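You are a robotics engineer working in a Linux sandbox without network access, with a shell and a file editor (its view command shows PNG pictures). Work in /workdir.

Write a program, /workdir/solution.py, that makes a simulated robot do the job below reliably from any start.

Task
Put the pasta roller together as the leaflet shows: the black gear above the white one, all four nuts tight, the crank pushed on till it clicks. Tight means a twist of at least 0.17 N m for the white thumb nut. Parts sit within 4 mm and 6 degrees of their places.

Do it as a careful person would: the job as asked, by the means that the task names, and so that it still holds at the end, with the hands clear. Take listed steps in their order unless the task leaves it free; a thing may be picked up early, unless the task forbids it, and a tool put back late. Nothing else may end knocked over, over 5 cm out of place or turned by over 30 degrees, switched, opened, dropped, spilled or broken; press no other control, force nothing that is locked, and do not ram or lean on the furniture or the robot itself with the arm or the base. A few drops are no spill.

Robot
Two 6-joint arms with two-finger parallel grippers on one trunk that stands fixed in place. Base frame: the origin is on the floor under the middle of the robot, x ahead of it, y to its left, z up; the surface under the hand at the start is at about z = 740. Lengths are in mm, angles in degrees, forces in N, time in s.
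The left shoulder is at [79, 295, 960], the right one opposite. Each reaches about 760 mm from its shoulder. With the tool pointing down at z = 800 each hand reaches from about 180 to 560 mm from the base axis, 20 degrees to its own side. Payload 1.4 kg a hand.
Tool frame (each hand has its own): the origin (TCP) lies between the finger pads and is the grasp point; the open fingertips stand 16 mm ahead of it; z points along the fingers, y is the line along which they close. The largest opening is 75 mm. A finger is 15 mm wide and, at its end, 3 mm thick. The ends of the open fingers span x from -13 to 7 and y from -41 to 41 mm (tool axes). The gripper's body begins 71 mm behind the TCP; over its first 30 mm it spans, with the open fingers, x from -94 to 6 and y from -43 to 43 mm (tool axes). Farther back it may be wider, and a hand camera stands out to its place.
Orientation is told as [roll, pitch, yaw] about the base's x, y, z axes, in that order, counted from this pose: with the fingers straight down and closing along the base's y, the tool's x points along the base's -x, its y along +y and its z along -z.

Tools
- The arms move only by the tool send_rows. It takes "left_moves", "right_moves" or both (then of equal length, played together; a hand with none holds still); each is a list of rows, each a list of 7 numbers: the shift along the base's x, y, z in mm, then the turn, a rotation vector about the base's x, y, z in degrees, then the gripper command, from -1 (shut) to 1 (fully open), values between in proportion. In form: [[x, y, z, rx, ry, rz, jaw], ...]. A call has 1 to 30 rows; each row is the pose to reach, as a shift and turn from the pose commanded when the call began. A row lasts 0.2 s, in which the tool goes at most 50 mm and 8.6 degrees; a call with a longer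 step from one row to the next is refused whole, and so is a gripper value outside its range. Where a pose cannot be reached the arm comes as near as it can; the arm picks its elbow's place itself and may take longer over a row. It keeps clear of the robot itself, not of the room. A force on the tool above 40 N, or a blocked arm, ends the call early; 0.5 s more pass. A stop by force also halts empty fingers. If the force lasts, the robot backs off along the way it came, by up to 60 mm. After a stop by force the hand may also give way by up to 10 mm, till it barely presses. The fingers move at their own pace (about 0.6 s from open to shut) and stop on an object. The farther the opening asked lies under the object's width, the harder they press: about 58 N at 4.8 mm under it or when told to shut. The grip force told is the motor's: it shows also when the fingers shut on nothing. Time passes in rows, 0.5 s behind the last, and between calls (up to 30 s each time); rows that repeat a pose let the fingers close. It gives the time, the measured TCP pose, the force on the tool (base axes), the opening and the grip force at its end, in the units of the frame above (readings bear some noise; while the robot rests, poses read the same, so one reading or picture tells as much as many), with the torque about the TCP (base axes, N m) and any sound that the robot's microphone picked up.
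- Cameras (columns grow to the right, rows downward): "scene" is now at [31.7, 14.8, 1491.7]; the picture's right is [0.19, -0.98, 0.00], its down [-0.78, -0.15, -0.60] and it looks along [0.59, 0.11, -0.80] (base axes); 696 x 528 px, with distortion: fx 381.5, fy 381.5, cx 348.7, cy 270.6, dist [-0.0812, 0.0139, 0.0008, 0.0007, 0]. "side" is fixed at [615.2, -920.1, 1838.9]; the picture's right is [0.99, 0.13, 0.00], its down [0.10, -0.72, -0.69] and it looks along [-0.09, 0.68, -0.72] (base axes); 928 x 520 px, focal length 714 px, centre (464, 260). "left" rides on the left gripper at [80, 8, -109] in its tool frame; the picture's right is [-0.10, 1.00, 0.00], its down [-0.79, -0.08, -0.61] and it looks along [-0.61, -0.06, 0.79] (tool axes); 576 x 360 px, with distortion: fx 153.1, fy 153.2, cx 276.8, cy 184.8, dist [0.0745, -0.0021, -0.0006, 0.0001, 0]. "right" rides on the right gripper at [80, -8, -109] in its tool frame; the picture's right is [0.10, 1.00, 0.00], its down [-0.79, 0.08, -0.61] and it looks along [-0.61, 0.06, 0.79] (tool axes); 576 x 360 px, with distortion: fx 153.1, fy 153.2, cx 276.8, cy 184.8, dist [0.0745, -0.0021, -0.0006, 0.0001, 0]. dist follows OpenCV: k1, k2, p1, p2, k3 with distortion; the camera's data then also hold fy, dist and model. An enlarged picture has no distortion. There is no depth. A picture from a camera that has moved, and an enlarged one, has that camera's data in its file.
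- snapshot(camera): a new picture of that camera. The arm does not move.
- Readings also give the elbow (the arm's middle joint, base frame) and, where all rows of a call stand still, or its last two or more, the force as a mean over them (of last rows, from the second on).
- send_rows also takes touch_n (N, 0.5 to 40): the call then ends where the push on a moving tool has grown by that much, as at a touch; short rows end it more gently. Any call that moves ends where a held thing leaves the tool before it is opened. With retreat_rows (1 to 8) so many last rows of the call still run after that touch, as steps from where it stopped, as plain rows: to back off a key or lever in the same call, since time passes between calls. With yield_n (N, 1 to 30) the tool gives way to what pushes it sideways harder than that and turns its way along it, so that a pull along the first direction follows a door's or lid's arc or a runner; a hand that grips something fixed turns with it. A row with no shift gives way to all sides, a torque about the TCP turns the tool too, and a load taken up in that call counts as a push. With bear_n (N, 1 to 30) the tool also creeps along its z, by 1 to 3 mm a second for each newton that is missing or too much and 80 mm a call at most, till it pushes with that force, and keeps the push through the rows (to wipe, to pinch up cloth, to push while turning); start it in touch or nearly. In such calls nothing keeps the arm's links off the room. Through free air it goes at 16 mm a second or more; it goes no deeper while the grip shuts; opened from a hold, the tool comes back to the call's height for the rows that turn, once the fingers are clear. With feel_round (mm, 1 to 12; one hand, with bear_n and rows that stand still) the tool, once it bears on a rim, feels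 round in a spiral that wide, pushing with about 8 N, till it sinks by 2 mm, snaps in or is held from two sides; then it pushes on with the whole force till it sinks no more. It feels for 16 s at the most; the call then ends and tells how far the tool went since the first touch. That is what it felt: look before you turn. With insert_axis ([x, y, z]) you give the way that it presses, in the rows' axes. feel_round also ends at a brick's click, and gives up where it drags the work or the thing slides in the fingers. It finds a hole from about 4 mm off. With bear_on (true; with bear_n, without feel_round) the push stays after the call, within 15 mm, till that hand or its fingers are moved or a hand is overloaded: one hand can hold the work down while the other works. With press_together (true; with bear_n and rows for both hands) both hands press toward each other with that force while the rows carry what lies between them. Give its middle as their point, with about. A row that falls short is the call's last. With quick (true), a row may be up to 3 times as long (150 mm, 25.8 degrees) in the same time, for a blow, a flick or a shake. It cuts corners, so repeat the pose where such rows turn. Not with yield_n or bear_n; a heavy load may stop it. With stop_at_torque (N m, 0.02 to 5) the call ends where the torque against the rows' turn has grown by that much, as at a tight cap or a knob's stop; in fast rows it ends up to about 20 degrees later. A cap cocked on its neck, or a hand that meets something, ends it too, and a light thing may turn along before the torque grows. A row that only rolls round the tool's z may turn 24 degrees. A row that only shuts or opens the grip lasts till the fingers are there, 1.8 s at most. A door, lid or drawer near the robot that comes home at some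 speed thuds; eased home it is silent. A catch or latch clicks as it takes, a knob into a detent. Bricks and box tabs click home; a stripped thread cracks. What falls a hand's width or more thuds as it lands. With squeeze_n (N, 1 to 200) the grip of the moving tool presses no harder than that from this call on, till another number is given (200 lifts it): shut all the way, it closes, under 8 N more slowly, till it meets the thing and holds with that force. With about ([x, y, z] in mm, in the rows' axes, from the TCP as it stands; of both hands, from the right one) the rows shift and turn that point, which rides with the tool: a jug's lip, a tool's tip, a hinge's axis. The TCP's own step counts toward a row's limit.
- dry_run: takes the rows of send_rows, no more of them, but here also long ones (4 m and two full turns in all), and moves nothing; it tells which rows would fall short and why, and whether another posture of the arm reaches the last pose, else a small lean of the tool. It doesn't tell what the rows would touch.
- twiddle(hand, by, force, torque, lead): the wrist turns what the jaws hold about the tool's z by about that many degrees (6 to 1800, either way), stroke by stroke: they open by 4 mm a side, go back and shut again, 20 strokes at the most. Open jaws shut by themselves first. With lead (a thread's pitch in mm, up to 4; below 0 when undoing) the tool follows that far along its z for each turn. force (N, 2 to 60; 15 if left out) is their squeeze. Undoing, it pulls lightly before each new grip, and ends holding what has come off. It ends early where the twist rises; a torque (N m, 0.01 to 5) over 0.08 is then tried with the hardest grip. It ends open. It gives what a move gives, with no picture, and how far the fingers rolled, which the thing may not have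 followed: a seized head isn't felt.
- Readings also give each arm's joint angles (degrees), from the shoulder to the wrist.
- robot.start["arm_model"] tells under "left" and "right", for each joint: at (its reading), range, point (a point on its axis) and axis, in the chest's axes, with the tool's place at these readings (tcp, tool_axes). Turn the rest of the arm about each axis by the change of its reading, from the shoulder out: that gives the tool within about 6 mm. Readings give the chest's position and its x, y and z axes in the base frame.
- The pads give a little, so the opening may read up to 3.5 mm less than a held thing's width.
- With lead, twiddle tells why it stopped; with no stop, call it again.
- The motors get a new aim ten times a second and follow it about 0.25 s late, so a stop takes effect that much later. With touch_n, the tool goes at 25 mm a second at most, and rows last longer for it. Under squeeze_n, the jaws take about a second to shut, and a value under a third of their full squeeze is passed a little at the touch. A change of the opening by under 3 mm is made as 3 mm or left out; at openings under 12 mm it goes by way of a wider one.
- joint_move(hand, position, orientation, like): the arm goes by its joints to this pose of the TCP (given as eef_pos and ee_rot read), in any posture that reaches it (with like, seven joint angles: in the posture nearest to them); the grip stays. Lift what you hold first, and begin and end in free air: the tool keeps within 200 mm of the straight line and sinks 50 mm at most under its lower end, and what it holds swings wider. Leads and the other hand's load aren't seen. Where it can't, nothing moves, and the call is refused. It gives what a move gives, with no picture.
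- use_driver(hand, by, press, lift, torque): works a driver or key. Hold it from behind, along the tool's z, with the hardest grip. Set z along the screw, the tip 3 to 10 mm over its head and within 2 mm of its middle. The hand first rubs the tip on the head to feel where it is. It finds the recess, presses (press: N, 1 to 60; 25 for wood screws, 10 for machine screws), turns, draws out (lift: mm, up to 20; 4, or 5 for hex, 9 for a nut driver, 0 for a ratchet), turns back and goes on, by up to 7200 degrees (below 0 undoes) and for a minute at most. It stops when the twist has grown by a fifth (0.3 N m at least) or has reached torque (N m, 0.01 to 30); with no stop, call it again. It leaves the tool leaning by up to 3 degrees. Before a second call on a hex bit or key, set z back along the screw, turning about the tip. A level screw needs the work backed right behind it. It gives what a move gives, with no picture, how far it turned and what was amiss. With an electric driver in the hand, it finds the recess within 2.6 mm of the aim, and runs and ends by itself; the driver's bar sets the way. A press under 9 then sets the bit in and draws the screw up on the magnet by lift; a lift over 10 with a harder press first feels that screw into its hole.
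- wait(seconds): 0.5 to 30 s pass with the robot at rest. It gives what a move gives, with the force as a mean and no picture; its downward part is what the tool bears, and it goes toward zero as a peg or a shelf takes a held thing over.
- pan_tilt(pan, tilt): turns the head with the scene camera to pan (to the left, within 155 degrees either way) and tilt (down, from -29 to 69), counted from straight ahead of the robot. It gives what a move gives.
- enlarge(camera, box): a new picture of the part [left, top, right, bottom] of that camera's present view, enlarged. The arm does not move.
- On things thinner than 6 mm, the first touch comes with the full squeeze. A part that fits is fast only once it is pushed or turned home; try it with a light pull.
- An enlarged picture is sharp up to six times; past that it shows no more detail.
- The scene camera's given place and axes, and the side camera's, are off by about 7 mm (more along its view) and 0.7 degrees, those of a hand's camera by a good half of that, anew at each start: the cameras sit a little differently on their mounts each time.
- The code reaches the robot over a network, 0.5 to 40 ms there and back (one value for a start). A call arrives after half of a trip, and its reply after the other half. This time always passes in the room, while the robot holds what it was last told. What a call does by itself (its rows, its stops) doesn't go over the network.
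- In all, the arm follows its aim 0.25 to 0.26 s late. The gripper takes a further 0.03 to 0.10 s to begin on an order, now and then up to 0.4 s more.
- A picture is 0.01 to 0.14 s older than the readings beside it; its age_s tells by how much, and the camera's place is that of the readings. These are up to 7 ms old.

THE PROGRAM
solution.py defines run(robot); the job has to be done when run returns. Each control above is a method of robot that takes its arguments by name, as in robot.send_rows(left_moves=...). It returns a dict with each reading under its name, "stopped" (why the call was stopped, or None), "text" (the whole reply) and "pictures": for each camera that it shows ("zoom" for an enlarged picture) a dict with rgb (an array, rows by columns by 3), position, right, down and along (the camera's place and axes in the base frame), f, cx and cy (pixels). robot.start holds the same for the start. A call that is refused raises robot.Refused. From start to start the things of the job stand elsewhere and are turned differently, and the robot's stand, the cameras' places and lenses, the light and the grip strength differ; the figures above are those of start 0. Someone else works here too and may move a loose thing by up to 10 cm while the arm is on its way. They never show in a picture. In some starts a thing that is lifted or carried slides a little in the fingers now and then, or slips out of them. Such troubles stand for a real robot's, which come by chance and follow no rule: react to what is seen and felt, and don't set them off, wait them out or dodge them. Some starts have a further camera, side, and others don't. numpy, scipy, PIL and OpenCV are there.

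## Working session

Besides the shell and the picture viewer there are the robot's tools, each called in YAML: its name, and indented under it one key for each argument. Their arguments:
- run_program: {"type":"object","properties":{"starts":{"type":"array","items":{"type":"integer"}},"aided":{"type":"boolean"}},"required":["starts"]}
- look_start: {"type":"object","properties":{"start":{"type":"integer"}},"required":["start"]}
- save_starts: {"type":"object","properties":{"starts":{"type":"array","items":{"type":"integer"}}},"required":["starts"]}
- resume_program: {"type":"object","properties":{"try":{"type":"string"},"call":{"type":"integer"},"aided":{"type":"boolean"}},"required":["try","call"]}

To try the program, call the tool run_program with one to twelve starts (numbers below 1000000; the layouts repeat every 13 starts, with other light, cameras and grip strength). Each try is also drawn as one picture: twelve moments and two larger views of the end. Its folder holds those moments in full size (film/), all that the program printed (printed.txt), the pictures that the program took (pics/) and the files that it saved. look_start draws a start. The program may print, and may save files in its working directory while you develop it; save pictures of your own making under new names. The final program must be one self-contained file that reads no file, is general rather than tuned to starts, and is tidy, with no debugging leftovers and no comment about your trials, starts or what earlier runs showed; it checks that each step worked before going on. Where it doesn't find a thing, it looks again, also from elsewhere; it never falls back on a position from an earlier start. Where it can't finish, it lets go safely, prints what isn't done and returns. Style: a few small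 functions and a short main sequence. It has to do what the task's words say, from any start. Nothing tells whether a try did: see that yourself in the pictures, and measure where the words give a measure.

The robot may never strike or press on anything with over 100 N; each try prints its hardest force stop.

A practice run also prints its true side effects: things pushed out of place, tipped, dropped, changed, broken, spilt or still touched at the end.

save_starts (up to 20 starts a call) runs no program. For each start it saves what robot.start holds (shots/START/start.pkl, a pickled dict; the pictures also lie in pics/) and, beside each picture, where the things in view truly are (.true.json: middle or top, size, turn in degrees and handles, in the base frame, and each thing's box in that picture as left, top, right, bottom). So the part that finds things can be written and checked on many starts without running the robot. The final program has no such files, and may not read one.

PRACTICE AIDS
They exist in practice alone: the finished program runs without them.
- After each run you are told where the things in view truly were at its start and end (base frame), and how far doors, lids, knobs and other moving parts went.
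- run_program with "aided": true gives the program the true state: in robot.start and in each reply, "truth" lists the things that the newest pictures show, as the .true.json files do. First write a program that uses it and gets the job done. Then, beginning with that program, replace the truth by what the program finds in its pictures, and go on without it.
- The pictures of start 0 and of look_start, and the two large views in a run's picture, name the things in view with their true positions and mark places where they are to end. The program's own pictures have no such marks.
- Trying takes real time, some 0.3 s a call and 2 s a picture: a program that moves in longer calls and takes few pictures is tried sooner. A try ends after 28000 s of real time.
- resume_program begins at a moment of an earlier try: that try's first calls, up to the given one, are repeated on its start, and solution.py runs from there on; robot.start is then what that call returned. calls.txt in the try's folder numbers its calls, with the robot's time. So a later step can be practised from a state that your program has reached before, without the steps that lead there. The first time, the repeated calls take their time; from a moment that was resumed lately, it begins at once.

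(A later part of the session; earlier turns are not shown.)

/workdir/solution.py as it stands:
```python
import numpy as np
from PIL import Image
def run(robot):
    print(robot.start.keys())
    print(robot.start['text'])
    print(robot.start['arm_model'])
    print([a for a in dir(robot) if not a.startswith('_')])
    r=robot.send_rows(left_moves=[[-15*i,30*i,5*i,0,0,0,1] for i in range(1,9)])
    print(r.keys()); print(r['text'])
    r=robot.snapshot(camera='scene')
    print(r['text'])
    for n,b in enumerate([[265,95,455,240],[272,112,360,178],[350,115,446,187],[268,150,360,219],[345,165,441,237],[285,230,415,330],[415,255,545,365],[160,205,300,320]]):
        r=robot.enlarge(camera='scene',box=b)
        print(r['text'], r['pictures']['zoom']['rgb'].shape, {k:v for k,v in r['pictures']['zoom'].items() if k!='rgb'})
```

View /workdir/pics/all.png

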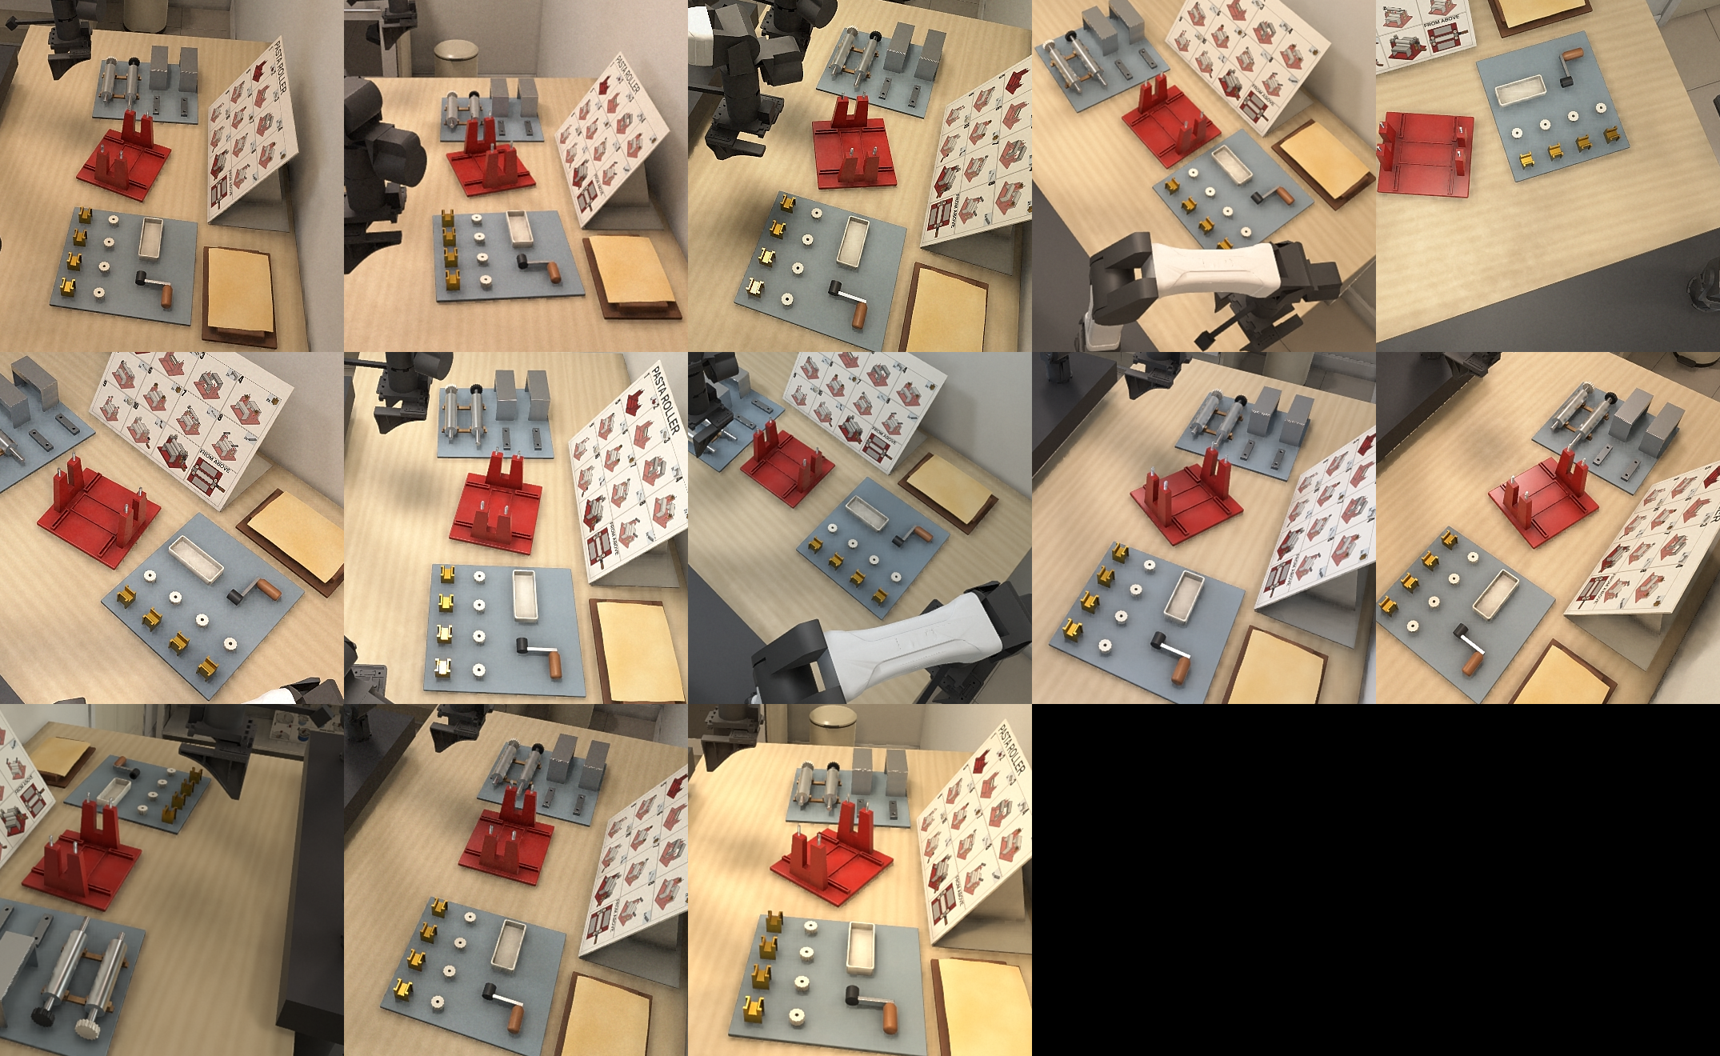

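```bash
cd /workdir && cat > k0.py <<'EOF'
import pickle,numpy as np,json
from scipy.spatial.transform import Rotation as Rot
np.set_printoptions(precision=3,suppress=True,linewidth=150)
def chain(m,q):
    T=np.eye(4);P=[];A=[]
    for p,a,q0,qi in zip(m['point'],m['axis'],m['at'],q):
        p=np.array(p);a=np.array(a)
        P.append(T[:3,:3]@p+T[:3,3]);A.append(T[:3,:3]@a)
        if not a.any(): continue
        R=Rot.from_rotvec(a/np.linalg.norm(a)*np.radians(qi-q0)).as_matrix()
        E=np.eye(4);E[:3,:3]=R;E[:3,3]=p-R@p;T=T@E
    M=np.eye(4);M[:3,:3]=np.array(m['tool_axes']).T;M[:3,3]=m['tcp']
    return T@M,np.array(P),np.array(A)
for s in [0,5]:
  d=pickle.load(open(f'shots/{s}/start.pkl','rb'))
  for h in ['left','right']:
    T,P,A=chain(d['arm_model'][h],[0,0,0,90,90,90,0])
    print(h);print(np.c_[P,A]);print(T[:3])
for s in range(13):
  d=pickle.load(open(f'shots/{s}/start.pkl','rb'))
  print(s,[(c,p['f'],p['cx'],p['cy'],p.get('dist',[0])[0]) for c,p in d['pictures'].items() if c!='side'],d['pictures']['scene']['position'])
names=set()
for s in range(13):
  for c in ['side','scene','left','right']:
    for t in json.load(open(f'shots/{s}/pics/000_{c}.true.json'))['things']:
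      if t['name'] not in names: names.add(t['name']);print(s,t) if 'crank' in t['name'] or len(names)>8 else 0
print(names)
EOF
python3 k0.py
```

```text
left
[[ 60.    300.    -40.9     0.      0.     -1.   ]
 [ 80.041 299.986  -0.      0.      1.      0.   ]
 [ 80.041 299.986  -0.      0.      0.      0.   ]
 [ 79.959 299.992 264.017   0.      1.      0.   ]
 [325.013 299.994 323.981   0.      1.     -0.   ]
 [364.477 299.965 250.048   1.     -0.     -0.   ]
 [325.029 299.989 214.675   0.      0.      1.   ]]
[[ -1.      0.     -0.    281.028]
 [  0.      1.     -0.    300.005]
 [  0.     -0.     -1.     83.701]]
right
[[  60.    -300.     -40.9      0.       0.       1.   ]
 [  80.    -299.923   -0.       0.       1.       0.   ]
 [  80.    -299.923   -0.       0.       0.       0.   ]
 [  79.956 -299.951  263.95     0.       1.       0.   ]
 [ 324.999 -300.013  324.033    0.       1.       0.   ]
 [ 364.471 -300.074  250.023   -1.       0.      -0.   ]
 [ 324.959 -299.987  214.727   -0.      -0.      -1.   ]]
[[  -1.       0.      -0.     280.986]
 [   0.       1.      -0.    -299.999]
 [   0.      -0.      -1.      83.708]]
left
[[ 60.    300.    -40.9     0.      0.     -1.   ]
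 [ 80.02  299.951  -0.      0.      1.      0.   ]
 [ 80.02  299.951  -0.      0.      0.      0.   ]
 [ 80.014 299.947 264.021   0.      1.     -0.   ]
 [324.992 299.99  324.05    0.      1.     -0.   ]
 [364.463 299.97  249.981   1.     -0.      0.   ]
 [325.039 299.985 214.748  -0.     -0.      1.   ]]
[[ -1.      0.      0.    280.98 ]
 [  0.      1.      0.    300.006]
 [ -0.      0.     -1.     83.761]]
right
[[  60.    -300.     -40.9      0.       0.       1.   ]
 [  79.97  -299.993    0.       0.       1.       0.   ]
 [  79.97  -299.993    0.       0.       0.       0.   ]
 [  79.989 -299.987  263.97     0.       1.       0.   ]
 [ 324.952 -299.997  324.047    0.       1.       0.   ]
 [ 364.47  -299.971  249.999   -1.       0.       0.   ]
 [ 324.963 -300.055  214.739   -0.       0.      -1.   ]]
[[  -1.       0.      -0.     280.944]
 [   0.       1.       0.    -299.995]
 [   0.       0.      -1.      83.701]]
0 [('scene', 381.5, 348.7, 270.6, np.float64(-0.0812)), ('right', 153.1, 276.8, 184.8, np.float64(0.0745)), ('left', 153.1, 276.8, 184.8, np.float64(0.0745))] [  31.7   14.8 1491.7]
1 [('scene', 320.8, 348.7, 270.6, np.float64(-0.0812)), ('right', 153.1, 276.8, 184.8, np.float64(0.0745)), ('left', 153.1, 276.8, 184.8, np.float64(0.0745))] [  38.7   11.5 1500.6]
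2 [('scene', 368.1, 348.7, 270.6, np.float64(-0.0812)), ('right', 153.1, 276.8, 184.8, np.float64(0.0745)), ('left', 153.1, 276.8, 184.8, np.float64(0.0745))] [  31.3   11.7 1490.6]
3 [('scene', 320.7, 348.7, 270.6, np.float64(-0.0812)), ('right', 153.1, 276.8, 184.8, np.float64(0.0745)), ('left', 153.1, 276.8, 184.8, np.float64(0.0745))] [  29.2    4.2 1487.3]
4 [('scene', 356.6, 348.7, 270.6, np.float64(-0.0812)), ('right', 153.1, 276.8, 184.8, np.float64(0.0745)), ('left', 153.1, 276.8, 184.8, np.float64(0.0745))] [  35.9    2.8 1495.4]
5 [('scene', 358.2, 348.7, 270.6, np.float64(-0.0812)), ('right', 153.1, 276.8, 184.8, np.float64(0.0745)), ('left', 153.1, 276.8, 184.8, np.float64(0.0745))] [  37.3    8.9 1498. ]
6 [('scene', 333.0, 348.7, 270.6, np.float64(-0.0812)), ('right', 153.1, 276.8, 184.8, np.float64(0.0745)), ('left', 153.1, 276.8, 184.8, np.float64(0.0745))] [  33.7   26.6 1498.5]
7 [('scene', 358.8, 348.7, 270.6, np.float64(-0.0812)), ('right', 153.1, 276.8, 184.8, np.float64(0.0745)), ('left', 153.1, 276.8, 184.8, np.float64(0.0745))] [  33.6   17.  1494.8]
8 [('scene', 387.1, 348.7, 270.6, np.float64(-0.0812)), ('right', 153.1, 276.8, 184.8, np.float64(0.0745)), ('left', 153.1, 276.8, 184.8, np.float64(0.0745))] [  35.3   18.8 1497.5]
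9 [('scene', 324.0, 348.7, 270.6, np.float64(-0.0812)), ('right', 153.1, 276.8, 184.8, np.float64(0.0745)), ('left', 153.1, 276.8, 184.8, np.float64(0.0745))] [  33.    25.4 1496.9]
10 [('scene', 349.4, 348.7, 270.6, np.float64(-0.0812)), ('right', 153.1, 276.8, 184.8, np.float64(0.0745)), ('left', 153.1, 276.8, 184.8, np.float64(0.0745))] [  20.3   12.6 1479.4]
11 [('scene', 344.4, 348.7, 270.6, np.float64(-0.0812)), ('right', 153.1, 276.8, 184.8, np.float64(0.0745)), ('left', 153.1, 276.8, 184.8, np.float64(0.0745))] [  38.5   16.4 1501.6]
12 [('scene', 333.8, 348.7, 270.6, np.float64(-0.0812)), ('right', 153.1, 276.8, 184.8, np.float64(0.0745)), ('left', 153.1, 276.8, 184.8, np.float64(0.0745))] [  40.4   10.8 1503.3]
{'flour tray', 'bridge plate', 'white-geared roller', 'black-geared roller', 'brass bearing block', 'white thumb nut', 'red roller frame', 'feed table'}
```

```bash
mkdir -p /workdir/src /workdir/exp && cd /workdir && cat > src/kin.py <<'EOF'
import cv2
import numpy as np
from scipy.spatial.transform import Rotation

X, Y, Z = np.eye(3)


# ---------------------------------------------------------------- poses (4 x 4, mm, degrees)

def turn(vector):
    return Rotation.from_rotvec(np.asarray(vector, float), degrees=True).as_matrix()


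def turn_of(matrix):
    return Rotation.from_matrix(matrix[:3, :3]).as_rotvec(degrees=True)


def pose(place=(0, 0, 0), axes=np.eye(3)):
    result = np.eye(4)
    result[:3, :3], result[:3, 3] = axes, place
    return result


def inverse(a):
    return pose(-a[:3, :3].T @ a[:3, 3], a[:3, :3].T)


def apply(a, points):
    return np.asarray(points, float) @ a[:3, :3].T + a[:3, 3]


def shifted(a, shift):
    return pose(a[:3, 3] + shift, a[:3, :3])


def unit(v):
    return v / np.maximum(np.linalg.norm(v, axis=-1, keepdims=True), 1e-9)


def heading(a):
    return np.degrees(np.arctan2(a[1, 0], a[0, 0]))


def wrap(angle, period=360):
    return (angle + period / 2) % period - period / 2


# ---------------------------------------------------------------- arm kinematics

DOWN = np.diag([-1.0, 1.0, -1.0])
ARM_BASE = {"left": np.array([60.0, 300, 960]), "right": np.array([60.0, -300, 960])}
UPPER_ARM, FOREARM, WRIST, HAND = 264.0, np.array([245.0, 0, 60]), 74.0, np.array([44.0, 0, 166.3])
JOINT_RANGE = np.array([[-148, 148], [-88, 118], [2, 175], [-88, 88], [-88, 88], [-118, 118]])


def joints_for(hand, tool):
    """Joint angles that give this tool pose; None where it is beyond the arm's length."""
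    wrist = tool[:3, 3] - tool[:3, :3] @ HAND - ARM_BASE[hand]
    swing = np.degrees(np.arctan2(wrist[1], wrist[0]))
    pitch, lean, roll = Rotation.from_matrix(turn(-swing * Z) @ tool[:3, :3] @ DOWN).as_euler("YXZ", degrees=True)
    out = np.hypot(*wrist[:2]) - 20 + WRIST * np.sin(np.radians(pitch))
    up = wrist[2] + WRIST * np.cos(np.radians(pitch))
    fore = np.linalg.norm(FOREARM)
    cosine = (out ** 2 + up ** 2 - UPPER_ARM ** 2 - fore ** 2) / (2 * UPPER_ARM * fore)
    if abs(cosine) > 1:
        return None
    bend = np.arccos(cosine)
    shoulder = np.degrees(np.arctan2(out, up) - np.arctan2(fore * np.sin(bend), UPPER_ARM + fore * cosine))
    elbow = np.degrees(bend + np.arctan2(FOREARM[2], FOREARM[0]))
    return np.array([swing, shoulder, elbow, pitch - shoulder - elbow + 180, lean, roll])


def chain(hand, q):
    """Tool pose, and a point and the direction of each joint's axis."""
    links = [(ARM_BASE[hand], Z, q[0]), (20 * X, Y, q[1]), (UPPER_ARM * Z, Y, q[2] - 90),
             (FOREARM, Y, q[3] - 90), (-WRIST * Z, X, q[4]), (0 * Z, Z, q[5])]
    at, points, axes = np.eye(4), [], []
    for offset, axis, angle in links:
        at = at @ pose(offset, turn(axis * angle))
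        points.append(at[:3, 3])
        axes.append(at[:3, :3] @ axis)
    return at @ pose(DOWN @ HAND, DOWN), np.array(points), np.array(axes)
EOF
cat > exp/base.py <<'EOF'

import pickle, time, os
LOG=[]
def rd(r,h): return pose(r[h+'_eef_pos'], Rotation.from_euler('xyz',r[h+'_ee_rot'],degrees=True).as_matrix()@DOWN)
class Bot:
    def __init__(s,robot):
        s.r=robot; s.last=robot.start; s.cmd={h:rd(s.last,h) for h in ARM_BASE}; s.jaw={h:1 for h in ARM_BASE}
        s.f=open('log.txt','w')
    def p(s,*a): print(*a,file=s.f,flush=True)
    def rec(s,kind,r,**k):
        if 'left_eef_pos' in r: s.last=r
        LOG.append(dict(kind=kind,read={k:v for k,v in s.last.items() if k not in('pictures','text')},cmd={h:c.copy() for h,c in s.cmd.items()},**k))
    def go(s,h,T,jaw=None,v=35,w=7,hold=0,**kw):
        if jaw is not None: s.jaw[h]=jaw
        c=s.cmd[h]; d=T[:3,3]-c[:3,3]; a=turn_of(T[:3,:3]@c[:3,:3].T)
        n=int(max(1,np.ceil(np.linalg.norm(d)/v),np.ceil(np.linalg.norm(a)/w)))
        if n+hold>30:
            s.go(h,pose(c[:3,3]+d/2,turn(a/2)@c[:3,:3]),v=v,w=w,**kw); return s.go(h,T,v=v,w=w,hold=hold,**kw)
        rows=[[*map(float,np.r_[d,a]*min(i,n)/n),s.jaw[h]] for i in range(1,n+1+hold)]
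        t=time.time()
        r=s.r.send_rows(**{h+'_moves':rows},**kw); s.cmd[h]=T.copy(); s.rec('go',r,hand=h)
        m=rd(r,h)
        s.p(h,'t',r['time_s'],'to',T[:3,3].round(1),'err',(m[:3,3]-T[:3,3]).round(1),turn_of(m[:3,:3]@T[:3,:3].T).round(1),'F',r[h+'_contact_force'],'q',r[h+'_joint angles'],'w',r[h+'_grip_width'],r['stopped'],'%.1fs'%(time.time()-t))
        return r
    def pic(s,cam,box=None,tag=''):
        t=time.time()
        r=s.r.snapshot(camera=cam) if box is None else s.r.enlarge(camera=cam,box=[int(b) for b in box])
        p=dict(r['pictures'][cam if box is None else 'zoom']); s.rec('pic',r,cam=cam,pic=p,tag=tag,truth=r.get('truth'))
        s.p('pic',len(LOG)-1,cam,box,tag,p['rgb'].shape,p['f'],'%.1fs'%(time.time()-t))
        return p
    def save(s): pickle.dump(LOG,open('log.pkl','wb'))
def tool(p,yaw=0,tilt=0,side=0):
    return pose(p,turn(Y*-tilt)@turn(X*side)@turn(Z*yaw)@DOWN)
def rtool(h,p,yaw=0,tilt=0,side=0):
    d=np.array(p)-ARM_BASE[h]; az=np.degrees(np.arctan2(d[1],d[0]))
    return pose(p,turn(Z*az)@turn(Y*-tilt)@turn(X*side)@turn(Z*yaw)@DOWN)
def run(robot):
    b=Bot(robot)
    try: main(b)
    finally: b.save()
EOF
cat > t1.py <<'EOF'
exec(open('src/kin.py').read()); exec(open('exp/base.py').read())
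np.set_printoptions(precision=2,suppress=True,linewidth=150)
for s in [0,1,2]:
  d=pickle.load(open(f'shots/{s}/start.pkl','rb'))
  for h in ARM_BASE:
    q=joints_for(h,rd(d,h)); print(q,d[h+'_joint angles'],abs(chain(h,q)[0]-rd(d,h)).max())
EOF
python3 t1.py
cat > exp/e1.py <<'EOF'
PL=[([400,160,930],0,0,0),([420,150,900],0,15,0),([440,200,940],-40,0,0),([450,100,940],50,5,0),([490,90,950],90,15,0),([520,170,950],-80,15,0),([380,170,860],0,0,0),([450,140,960],0,-0,15),
    ([380,400,840],0,0,0),([450,420,850],0,0,0),([470,370,850],75,0,0),([470,480,850],-100,0,0),([540,350,830],0,15,0),([580,300,810],85,15,0),([530,470,880],-10,20,0),([570,410,870],70,20,0)]
PR=[([410,-100,810],-25,0,0),([440,-180,810],65,0,0),([440,-190,810],-100,0,0),([490,-160,810],-15,5,0),([490,-290,810],0,5,0),([560,-140,820],-15,25,0),([560,-210,800],-100,10,0),([540,-250,810],0,15,0),([580,-200,790],-100,15,-20),([400,60,930],-15,15,0),([440,0,930],20,15,0),([490,-30,900],45,15,0)]
def main(b):
    b.p(os.getcwd(),os.listdir('.'),os.cpu_count())
    b.go('left',tool([230,450,1000]))
    b.pic('scene');
    for box in [[285,230,415,330],[415,255,545,365],[160,205,300,320]]: b.pic('scene',box)
    for h,P in (('left',PL),('right',PR)):
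        for p,y,t,s in P:
            T=rtool(h,p,y,t,s); q=joints_for(h,T); b.p(q)
            if q is None: continue
            if h=='right' and p[2]>900 and b.cmd[h][2,3]<880: b.go(h,shifted(b.cmd[h],[-100,0,130]))
            b.go(h,T,hold=2)
            b.pic(h,[181,100,373,220])
            b.pic(h,[133,60,421,240])
        b.go(h,shifted(b.cmd[h],[-120,0,80]))
        b.go(h,tool([230,450 if h=='left' else -450,1000]))
EOF
cat src/kin.py exp/base.py exp/e1.py > solution.py; cat > t2.py <<'EOF'
exec(open('solution.py').read())
np.set_printoptions(precision=0,suppress=True,linewidth=150)
for h,P in (('left',PL),('right',PR)):
  for p,y,t,s in P: print(h,p,joints_for(h,rtool(h,p,y,t,s)))
EOF
python3 t2.py
```

```text
[-15.59  12.94  90.57  76.02  -0.6   15.39] [15.6, 13.0, 0.0, 90.5, 76.0, 89.4, 15.4] 1.1368683772161603e-13
[-28.55   5.31  93.55  80.49  -0.56  28.35] [-28.6, 5.4, 0.0, 93.5, 80.6, 90.6, -28.4] 1.1368683772161603e-13
[ 39.23   4.13 101.36  74.02   0.76 -38.93] [-39.2, 4.2, 0.0, 101.3, 74.1, 90.8, -38.9] 2.2737367544323206e-13
[-27.03   5.68  93.43  80.4   -0.76  26.63] [-27.1, 5.7, 0.0, 93.4, 80.5, 90.7, -26.7] 1.1368683772161603e-13
[-29.8   13.2   90.48  75.71  -0.68  29.6 ] [29.8, 13.3, 0.0, 90.4, 75.8, 89.3, 29.6] 5.684341886080802e-14
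[ 33.98  20.46  80.79  78.31  -0.06 -33.68] [34.0, 20.5, 0.0, 80.8, 78.3, 90.1, 33.6] 5.684341886080802e-14
left [400, 160, 930] [-22.  32.  75.  73.   0.   0.]
left [420, 150, 900] [-23.  23.  94.  48.   0.   0.]
left [440, 200, 940] [-19.  36.  66.  78.   0. -36.]
left [450, 100, 940] [-23.  42.  56.  77.  -0.  46.]
left [490, 90, 950] [-20.  34.  70.  62.  -1.  84.]
left [520, 170, 950] [-21.  36.  66.  63.   1. -75.]
left [380, 170, 860] [-22.  30.  94.  56.   0.   0.]
left [450, 140, 960] [-28.  52.  36.  94.  15.   5.]
left [380, 400, 840] [17. 30. 99. 51.  0.  0.]
left [450, 420, 850] [17. 45. 72. 63.  0.  0.]
left [470, 370, 850] [15. 40. 81. 59.  0. 69.]
left [470, 480, 850] [ 18.  43.  76.  61.   0. -94.]
left [540, 350, 830] [ 6. 49. 69. 47.  0.  0.]
left [580, 300, 810] [ 5. 51. 72. 42. -1. 80.]
left [530, 470, 880] [19. 45. 64. 50.  0. -9.]
left [570, 410, 870] [17. 45. 69. 46. -2. 65.]
right [410, -100, 810] [ 27.  46.  80.  54.   0. -23.]
right [440, -180, 810] [23. 41. 89. 50.  0. 60.]
right [440, -190, 810] [ 10.  35.  99.  46.   0. -94.]
right [490, -160, 810] [ 17.  53.  66.  56.   0. -14.]
right [490, -290, 810] [ 1. 48. 76. 52.  0.  0.]
right [560, -140, 820] [ 16.  50.  71.  34.   1. -14.]
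right [560, -210, 800] [  5.  51.  74.  45.   1. -95.]
right [540, -250, 810] [ 6. 50. 71. 44.  0.  0.]
right [580, -200, 790] [  13.   52.   75.   39.  -20. -102.]
right [400, 60, 930] [ 45.  52.  41.  72.   0. -14.]
right [440, 0, 930] [40. 47. 50. 68. -0. 18.]
right [490, -30, 900] [36. 51. 50. 64. -1. 42.]
```

```bash
cd /workdir && sed -i 's/\[580,-200,790\]/[580,-200,808]/; s/\[560,-210,800\]/[560,-210,808]/' exp/e1.py && cat src/kin.py exp/base.py exp/e1.py > solution.py
```

```text
(no output)
```

run_program:
  starts: [0]
  aided: true

```text
start 0: the program ran to its end; ended at 103 s after 94 calls; force stops 0; side effects: none; picture: runs/003_start0/film.png
truly, at the start (base frame, mm): red roller frame middle [521.0, 111.0, 808.0], turned -108.0 degrees; white-geared roller middle [437.0, 423.0, 770.0], turned 2.0 degrees; feed table middle [581.0, 483.0, 785.0], turned -88.0 degrees; bridge plate middle [586.0, 348.0, 753.0], turned 2.0 degrees; black-geared roller middle [507.0, 417.0, 770.0], turned 2.0 degrees; feed table middle [669.0, 486.0, 785.0], turned -88.0 degrees; bridge plate middle [666.0, 351.0, 753.0], turned 2.0 degrees; brass bearing block middle [449.0, -86.0, 765.0], turned -92.0 degrees; brass bearing block middle [447.0, -152.0, 765.0], turned -92.0 degrees; brass bearing block middle [445.0, -218.0, 765.0], turned -92.0 degrees; brass bearing block middle [443.0, -284.0, 765.0], turned -92.0 degrees; flour tray middle [608.0, -129.0, 758.0], turned -92.0 degrees; white thumb nut middle [516.0, -88.0, 756.0], turned 88.0 degrees; white thumb nut middle [514.0, -154.0, 756.0], turned 88.0 degrees; white thumb nut middle [512.0, -220.0, 756.0], turned 88.0 degrees; white thumb nut middle [510.0, -286.0, 756.0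], turned 88.0 degrees
truly, at the end (base frame, mm): red roller frame middle [521.0, 111.0, 808.0], turned -108.0 degrees; white-geared roller middle [437.0, 423.0, 770.0], turned 2.0 degrees; feed table middle [581.0, 483.0, 785.0], turned -88.0 degrees; bridge plate middle [586.0, 348.0, 753.0], turned 2.0 degrees; black-geared roller middle [507.0, 417.0, 770.0], turned 2.0 degrees; feed table middle [669.0, 486.0, 785.0], turned -88.0 degrees; bridge plate middle [666.0, 351.0, 753.0], turned 2.0 degrees; brass bearing block middle [449.0, -86.0, 765.0], turned -92.0 degrees; brass bearing block middle [447.0, -152.0, 765.0], turned -92.0 degrees; brass bearing block middle [445.0, -218.0, 765.0], turned -92.0 degrees; brass bearing block middle [443.0, -284.0, 765.0], turned -92.0 degrees; flour tray middle [608.0, -129.0, 758.0], turned -92.0 degrees; white thumb nut middle [516.0, -88.0, 756.0], turned 88.0 degrees; white thumb nut middle [514.0, -154.0, 756.0], turned 88.0 degrees; white thumb nut middle [512.0, -220.0, 756.0], turned 88.0 degrees; white thumb nut middle [510.0, -286.0, 756.0], turned 88.0 degrees
```

```bash
cd /workdir; ls runs/003*/ | head; grep -v '^pic\|^\[' runs/003*/log.txt | cut -c1-220; grep '^pic' runs/003*/log.txt | head -8
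```

```text
calls.txt
film
film.png
log.pkl
log.txt
pics
printed.txt
solution.py
/workdir/runs/003_start0 ['log.txt', '.link', 'solution.py', 'printed.txt', 'pics'] 2
left t 2.3 to [ 230.  450. 1000.] err [-0.7  2.6 -0.5] [0.5 0.1 0.1] F [-3.6, -2.6, -3.6] q [-35.3, -2.3, 0.0, 102.4, 79.7, 90.4, -35.2] w 75.0 None 2.4s
   0.        ]
left t 5.4 to [400. 160. 930.] err [-4.7  0.6  0.3] [-0.2  0.2 -0.2] F [-4.1, 2.4, -1.8] q [22.4, 30.9, 0.0, 76.4, 72.7, 89.7, -0.2] w 75.0 None 3.4s
  0.00000000e+00  6.36110936e-15]
left t 7.0 to [420. 150. 900.] err [ 0.5 -1.  -4.2] [0.  0.8 0. ] F [2.8, -1.3, 0.3] q [22.6, 24.4, 0.0, 93.3, 48.0, 89.7, 0.1] w 75.0 None 1.5s
 -36.20735146]
left t 9.2 to [440. 200. 940.] err [-0.9 -3.   1.5] [-0.5 -0.3  0.2] F [-5.0, 1.5, -1.6] q [18.8, 35.6, 0.0, 66.4, 77.5, 89.6, -35.7] w 75.0 None 2.7s
  45.7512247 ]
left t 12.7 to [450. 100. 940.] err [-0.7  0.3  3.3] [-0.3 -0.1 -0.4] F [2.1, -0.4, 2.1] q [22.8, 41.4, 0.0, 56.3, 77.1, 89.3, 45.3] w 75.0 None 3.1s
  84.42608943]
left t 15.1 to [490.  90. 950.] err [-1.7  0.  -4.8] [ 0.6  0.9 -0.9] F [2.8, -1.1, -0.1] q [20.4, 34.6, 0.0, 68.9, 62.7, 88.6, 83.6] w 75.0 None 2.7s
 -74.5948435 ]
left t 20.7 to [520. 170. 950.] err [-0.7 -1.4 -3.8] [-0.   0.9  0.5] F [3.8, -2.1, 1.2] q [21.5, 36.5, 0.0, 65.3, 64.2, 91.2, -74.0] w 75.0 None 6.4s
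   0.        ]
left t 24.0 to [380. 170. 860.] err [-1.4  0.7 -3.8] [ 0.5  0.5 -0.6] F [2.5, -0.4, -0.4] q [22.3, 30.8, 0.0, 94.0, 55.9, 90.3, -0.4] w 75.0 None 3.3s
   5.46745035]
left t 25.4 to [450. 140. 960.] err [-4.4  4.7 -4.9] [-1.9 -0.1 -0. ] F [-3.8, 3.2, -1.0] q [26.7, 46.7, 0.0, 45.5, 88.0, 103.3, 4.6] w 75.0 None 1.6s
left t 28.2 to [380. 400. 840.] err [-3.3  2.6 -6.1] [-0.5 -0.9  0.2] F [-2.0, -1.6, 0.7] q [-18.2, 29.4, 0.0, 101.6, 48.3, 89.3, -0.6] w 75.0 None 3.0s
left t 29.9 to [450. 420. 850.] err [-7.7  3.2 -6.4] [-0.6 -0.7  0.2] F [-5.3, -1.5, -1.0] q [-18.1, 43.2, 0.0, 76.2, 60.0, 89.2, -0.8] w 75.0 None 1.6s
left t 32.9 to [470. 370. 850.] err [ -6.9   2.3 -11.5] [-0.2 -0.5  0. ] F [3.1, 1.6, 0.1] q [-16.1, 38.7, 0.0, 85.3, 55.6, 89.6, 68.6] w 75.0 None 3.0s
 -94.37727584]
left t 38.5 to [470. 480. 850.] err [ -4.9  -0.2 -13.1] [-1.1  1.8  0.1] F [3.4, 0.3, -1.0] q [-18.4, 44.2, 0.0, 76.1, 61.7, 89.5, -94.6] w 75.0 None 5.6s
left t 42.0 to [540. 350. 830.] err [-3.2  2.7 -3.2] [-1.4 -0.6 -0.4] F [-0.9, 0.4, 0.4] q [-6.8, 47.6, 0.0, 71.9, 45.1, 88.3, -0.9] w 75.0 None 3.2s
left t 45.4 to [580. 300. 810.] err [-3.9  4.4 -4.5] [ 0.1 -1.4 -0. ] F [-0.4, -0.5, 0.5] q [-5.8, 49.4, 0.0, 76.4, 37.9, 88.5, 79.5] w 75.0 None 3.2s
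left t 48.6 to [530. 470. 880.] err [ -5.9   1.  -15.4] [-1.   0.3  0. ] F [1.5, -0.8, -1.2] q [-19.6, 45.1, 0.0, 67.9, 47.6, 89.3, -9.5] w 75.0 None 4.3s
left t 51.8 to [570. 410. 870.] err [ -8.3   4.8 -15.2] [-0.  -0.1 -0.2] F [2.0, 0.4, -0.6] q [-18.0, 44.3, 0.0, 74.0, 41.6, 87.9, 64.4] w 75.0 None 3.4s
left t 53.5 to [450. 410. 950.] err [  0.4   2.9 -10.3] [ 0.6 -1.5  0.2] F [3.5, 1.3, 0.9] q [-23.0, 15.3, 0.0, 98.8, 44.6, 86.4, 60.0] w 75.0 None 1.7s
left t 56.6 to [ 230.  450. 1000.] err [ 1.   3.5 -9. ] [-1.2 -0.9 -0. ] F [1.3, -0.4, -1.0] q [-36.5, -1.8, 0.0, 103.7, 78.1, 88.5, -36.5] w 75.0 None 3.4s
 -22.59633279]
right t 60.0 to [ 410. -100.  810.] err [-0.7 -0.3  3.6] [0.2 0.1 0.1] F [-3.9, -2.9, -0.3] q [27.3, 45.3, 0.0, 79.8, 54.9, 89.8, 22.5] w 75.0 None 3.5s
right t 63.4 to [ 440. -180.  810.] err [-1.3  2.2 -3.6] [-0.4  0.8 -0.1] F [3.6, 2.7, -0.7] q [23.4, 41.7, 0.0, 88.2, 51.0, 90.1, -59.1] w 75.0 None 3.2s
 -93.62700953]
right t 69.2 to [ 440. -190.  810.] err [-1.5  2.1 -3.7] [-0.2  0.8  0.9] F [3.9, 1.2, -0.9] q [10.1, 36.0, 0.0, 98.0, 46.8, 90.1, 93.2] w 75.0 None 5.8s
 -13.64625203]
right t 72.9 to [ 490. -160.  810.] err [ 0.4 -2.8  3. ] [-0.1 -0.4 -1. ] F [-4.9, -2.4, 0.6] q [16.4, 52.1, 0.0, 66.8, 55.8, 90.2, 14.3] w 75.0 None 4.2s
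 0.00000000e+00 3.18055468e-15]
right t 74.7 to [ 490. -290.  810.] err [-2.5  1.  -4.7] [-0.2  0.6 -0.2] F [3.5, 0.5, -0.7] q [1.5, 48.1, 0.0, 76.0, 51.4, 90.2, 0.4] w 75.0 None 1.8s
 -13.80119403]
right t 76.7 to [ 560. -140.  820.] err [-3.1 -2.3  5.9] [-0.2  0.5  0.4] F [-4.2, -1.1, 0.2] q [16.3, 48.8, 0.0, 71.5, 35.2, 89.2, 13.4] w 75.0 None 2.1s
 -94.82997285]
right t 80.6 to [ 560. -210.  808.] err [3.7 1.6 6.1] [-0.2 -1.3  0.8] F [4.0, 0.2, 0.2] q [5.1, 49.8, 0.0, 72.8, 46.3, 89.3, 94.2] w 75.0 None 3.6s
right t 84.4 to [ 540. -250.  810.] err [-2.6 -2.  -6.1] [-0.1  1.4 -0.5] F [5.5, 0.0, -0.7] q [5.8, 51.3, 0.0, 70.3, 44.8, 90.1, 0.3] w 75.0 None 4.3s
 -101.99717036]
right t 88.2 to [ 580. -200.  808.] err [ 1.3 -0.6  6. ] [ 0.6 -0.8  0.3] F [-1.6, -2.0, 0.1] q [12.5, 49.1, 0.0, 74.4, 41.1, 109.9, 101.5] w 75.0 None 3.6s
 -13.72229354]
right t 89.9 to [ 480. -200.  938.] err [ 2.4 -0.6 -0.7] [ 0.5 -0.2  0.3] F [1.2, -1.2, -0.7] q [15.8, 21.1, 0.0, 90.4, 54.9, 110.8, 104.8] w 75.0 None 1.5s
right t 94.4 to [400.  60. 930.] err [ 1.1 -2.9  4. ] [ 0.2 -0.5 -0.7] F [-4.0, -4.1, -1.6] q [45.0, 50.4, 0.0, 42.3, 71.9, 89.9, 14.1] w 75.0 None 4.3s
right t 96.2 to [440.   0. 930.] err [-2.8  1.2 -5.9] [-0.4  1.2 -0.2] F [4.3, 4.2, 1.1] q [40.3, 47.7, 0.0, 49.4, 69.1, 90.1, -17.8] w 75.0 None 1.9s
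right t 97.9 to [490. -30. 900.] err [-4.2  2.1  5.1] [ 0.2  0.5 -0.3] F [-2.2, -1.4, 0.5] q [36.1, 50.7, 0.0, 48.9, 65.7, 90.7, -40.8] w 75.0 None 1.4s
right t 99.5 to [370. -30. 980.] err [ 3.6  0.9 -3.2] [0.5 0.  0.3] F [4.5, 5.0, 2.7] q [45.3, 26.0, 0.0, 73.2, 65.8, 92.9, -32.5] w 75.0 None 1.5s
right t 102.7 to [ 230. -450. 1000.] err [-2.7  2.   2. ] [ 0.1 -0.3  0.1] F [-1.7, 2.2, -1.3] q [-35.2, -3.1, 0.0, 102.6, 80.4, 89.7, -35.2] w 75.0 None 3.5s
pic 1 scene None  (528, 696, 3) 381.5 1.3s
pic 2 scene [285, 230, 415, 330]  (524, 696, 3) 1989.1 1.2s
pic 3 scene [415, 255, 545, 365]  (524, 696, 3) 1771.9 1.1s
pic 4 scene [160, 205, 300, 320]  (524, 696, 3) 1697.2 0.9s
pic 6 left [181, 100, 373, 220]  (358, 576, 3) 465.3 0.9s
pic 7 left [133, 60, 421, 240]  (358, 576, 3) 315.4 0.7s
pic 9 left [181, 100, 373, 220]  (358, 576, 3) 465.3 1.0s
pic 10 left [133, 60, 421, 240]  (358, 576, 3) 315.4 0.6s
```

```bash
cd /workdir && cat > mont.py <<'EOF'
import sys,pickle,glob,numpy as np,cv2
def montage(ims,out,cols=3,labels=None,scale=1):
    h=max(i.shape[0] for i in ims);w=max(i.shape[1] for i in ims);rows=-(-len(ims)//cols)
    M=np.zeros((rows*h,cols*w,3),np.uint8)
    for k,i in enumerate(ims):
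        i=np.ascontiguousarray(i)
        if labels: i=cv2.putText(i.copy(),str(labels[k]),(4,16),0,0.5,(0,255,0),1)
        M[k//cols*h:k//cols*h+i.shape[0],k%cols*w:k%cols*w+i.shape[1]]=i
    if scale!=1: M=cv2.resize(M,None,fx=scale,fy=scale,interpolation=cv2.INTER_AREA if scale<1 else cv2.INTER_CUBIC)
    cv2.imwrite(out,M[...,::-1])
if __name__=='__main__':
    L=pickle.load(open(glob.glob(f'runs/{int(sys.argv[1]):03d}_*/log.pkl')[0],'rb'))
    idx=[int(a) for a in sys.argv[2].split(',')]
    montage([L[i]['pic']['rgb'] for i in idx],'pics/m.png',int(sys.argv[3]) if len(sys.argv)>3 else 3,idx,float(sys.argv[4]) if len(sys.argv)>4 else 1)
EOF
grep '^pic' runs/003*/log.txt | awk '{printf "%s%s ", $2,substr($3,1,1)}'; python3 mont.py 3 7,13,16,19,33,36,39,42,45,48,51,52; cp pics/m.png pics/m1.png;  python3 mont.py 3 56,59,62,65,71,74,77,80,88
```

```text
1s 2s 3s 4s 6l 7l 9l 10l 12l 13l 15l 16l 18l 19l 21l 22l 24l 25l 27l 28l 30l 31l 33l 34l 36l 37l 39l 40l 42l 43l 45l 46l 48l 49l 51l 52l 56r 57r 59r 60r 62r 63r 65r 66r 68r 69r 71r 72r 74r 75r 77r 78r 80r 81r 84r 85r 87r 88r 90r 91r 
```

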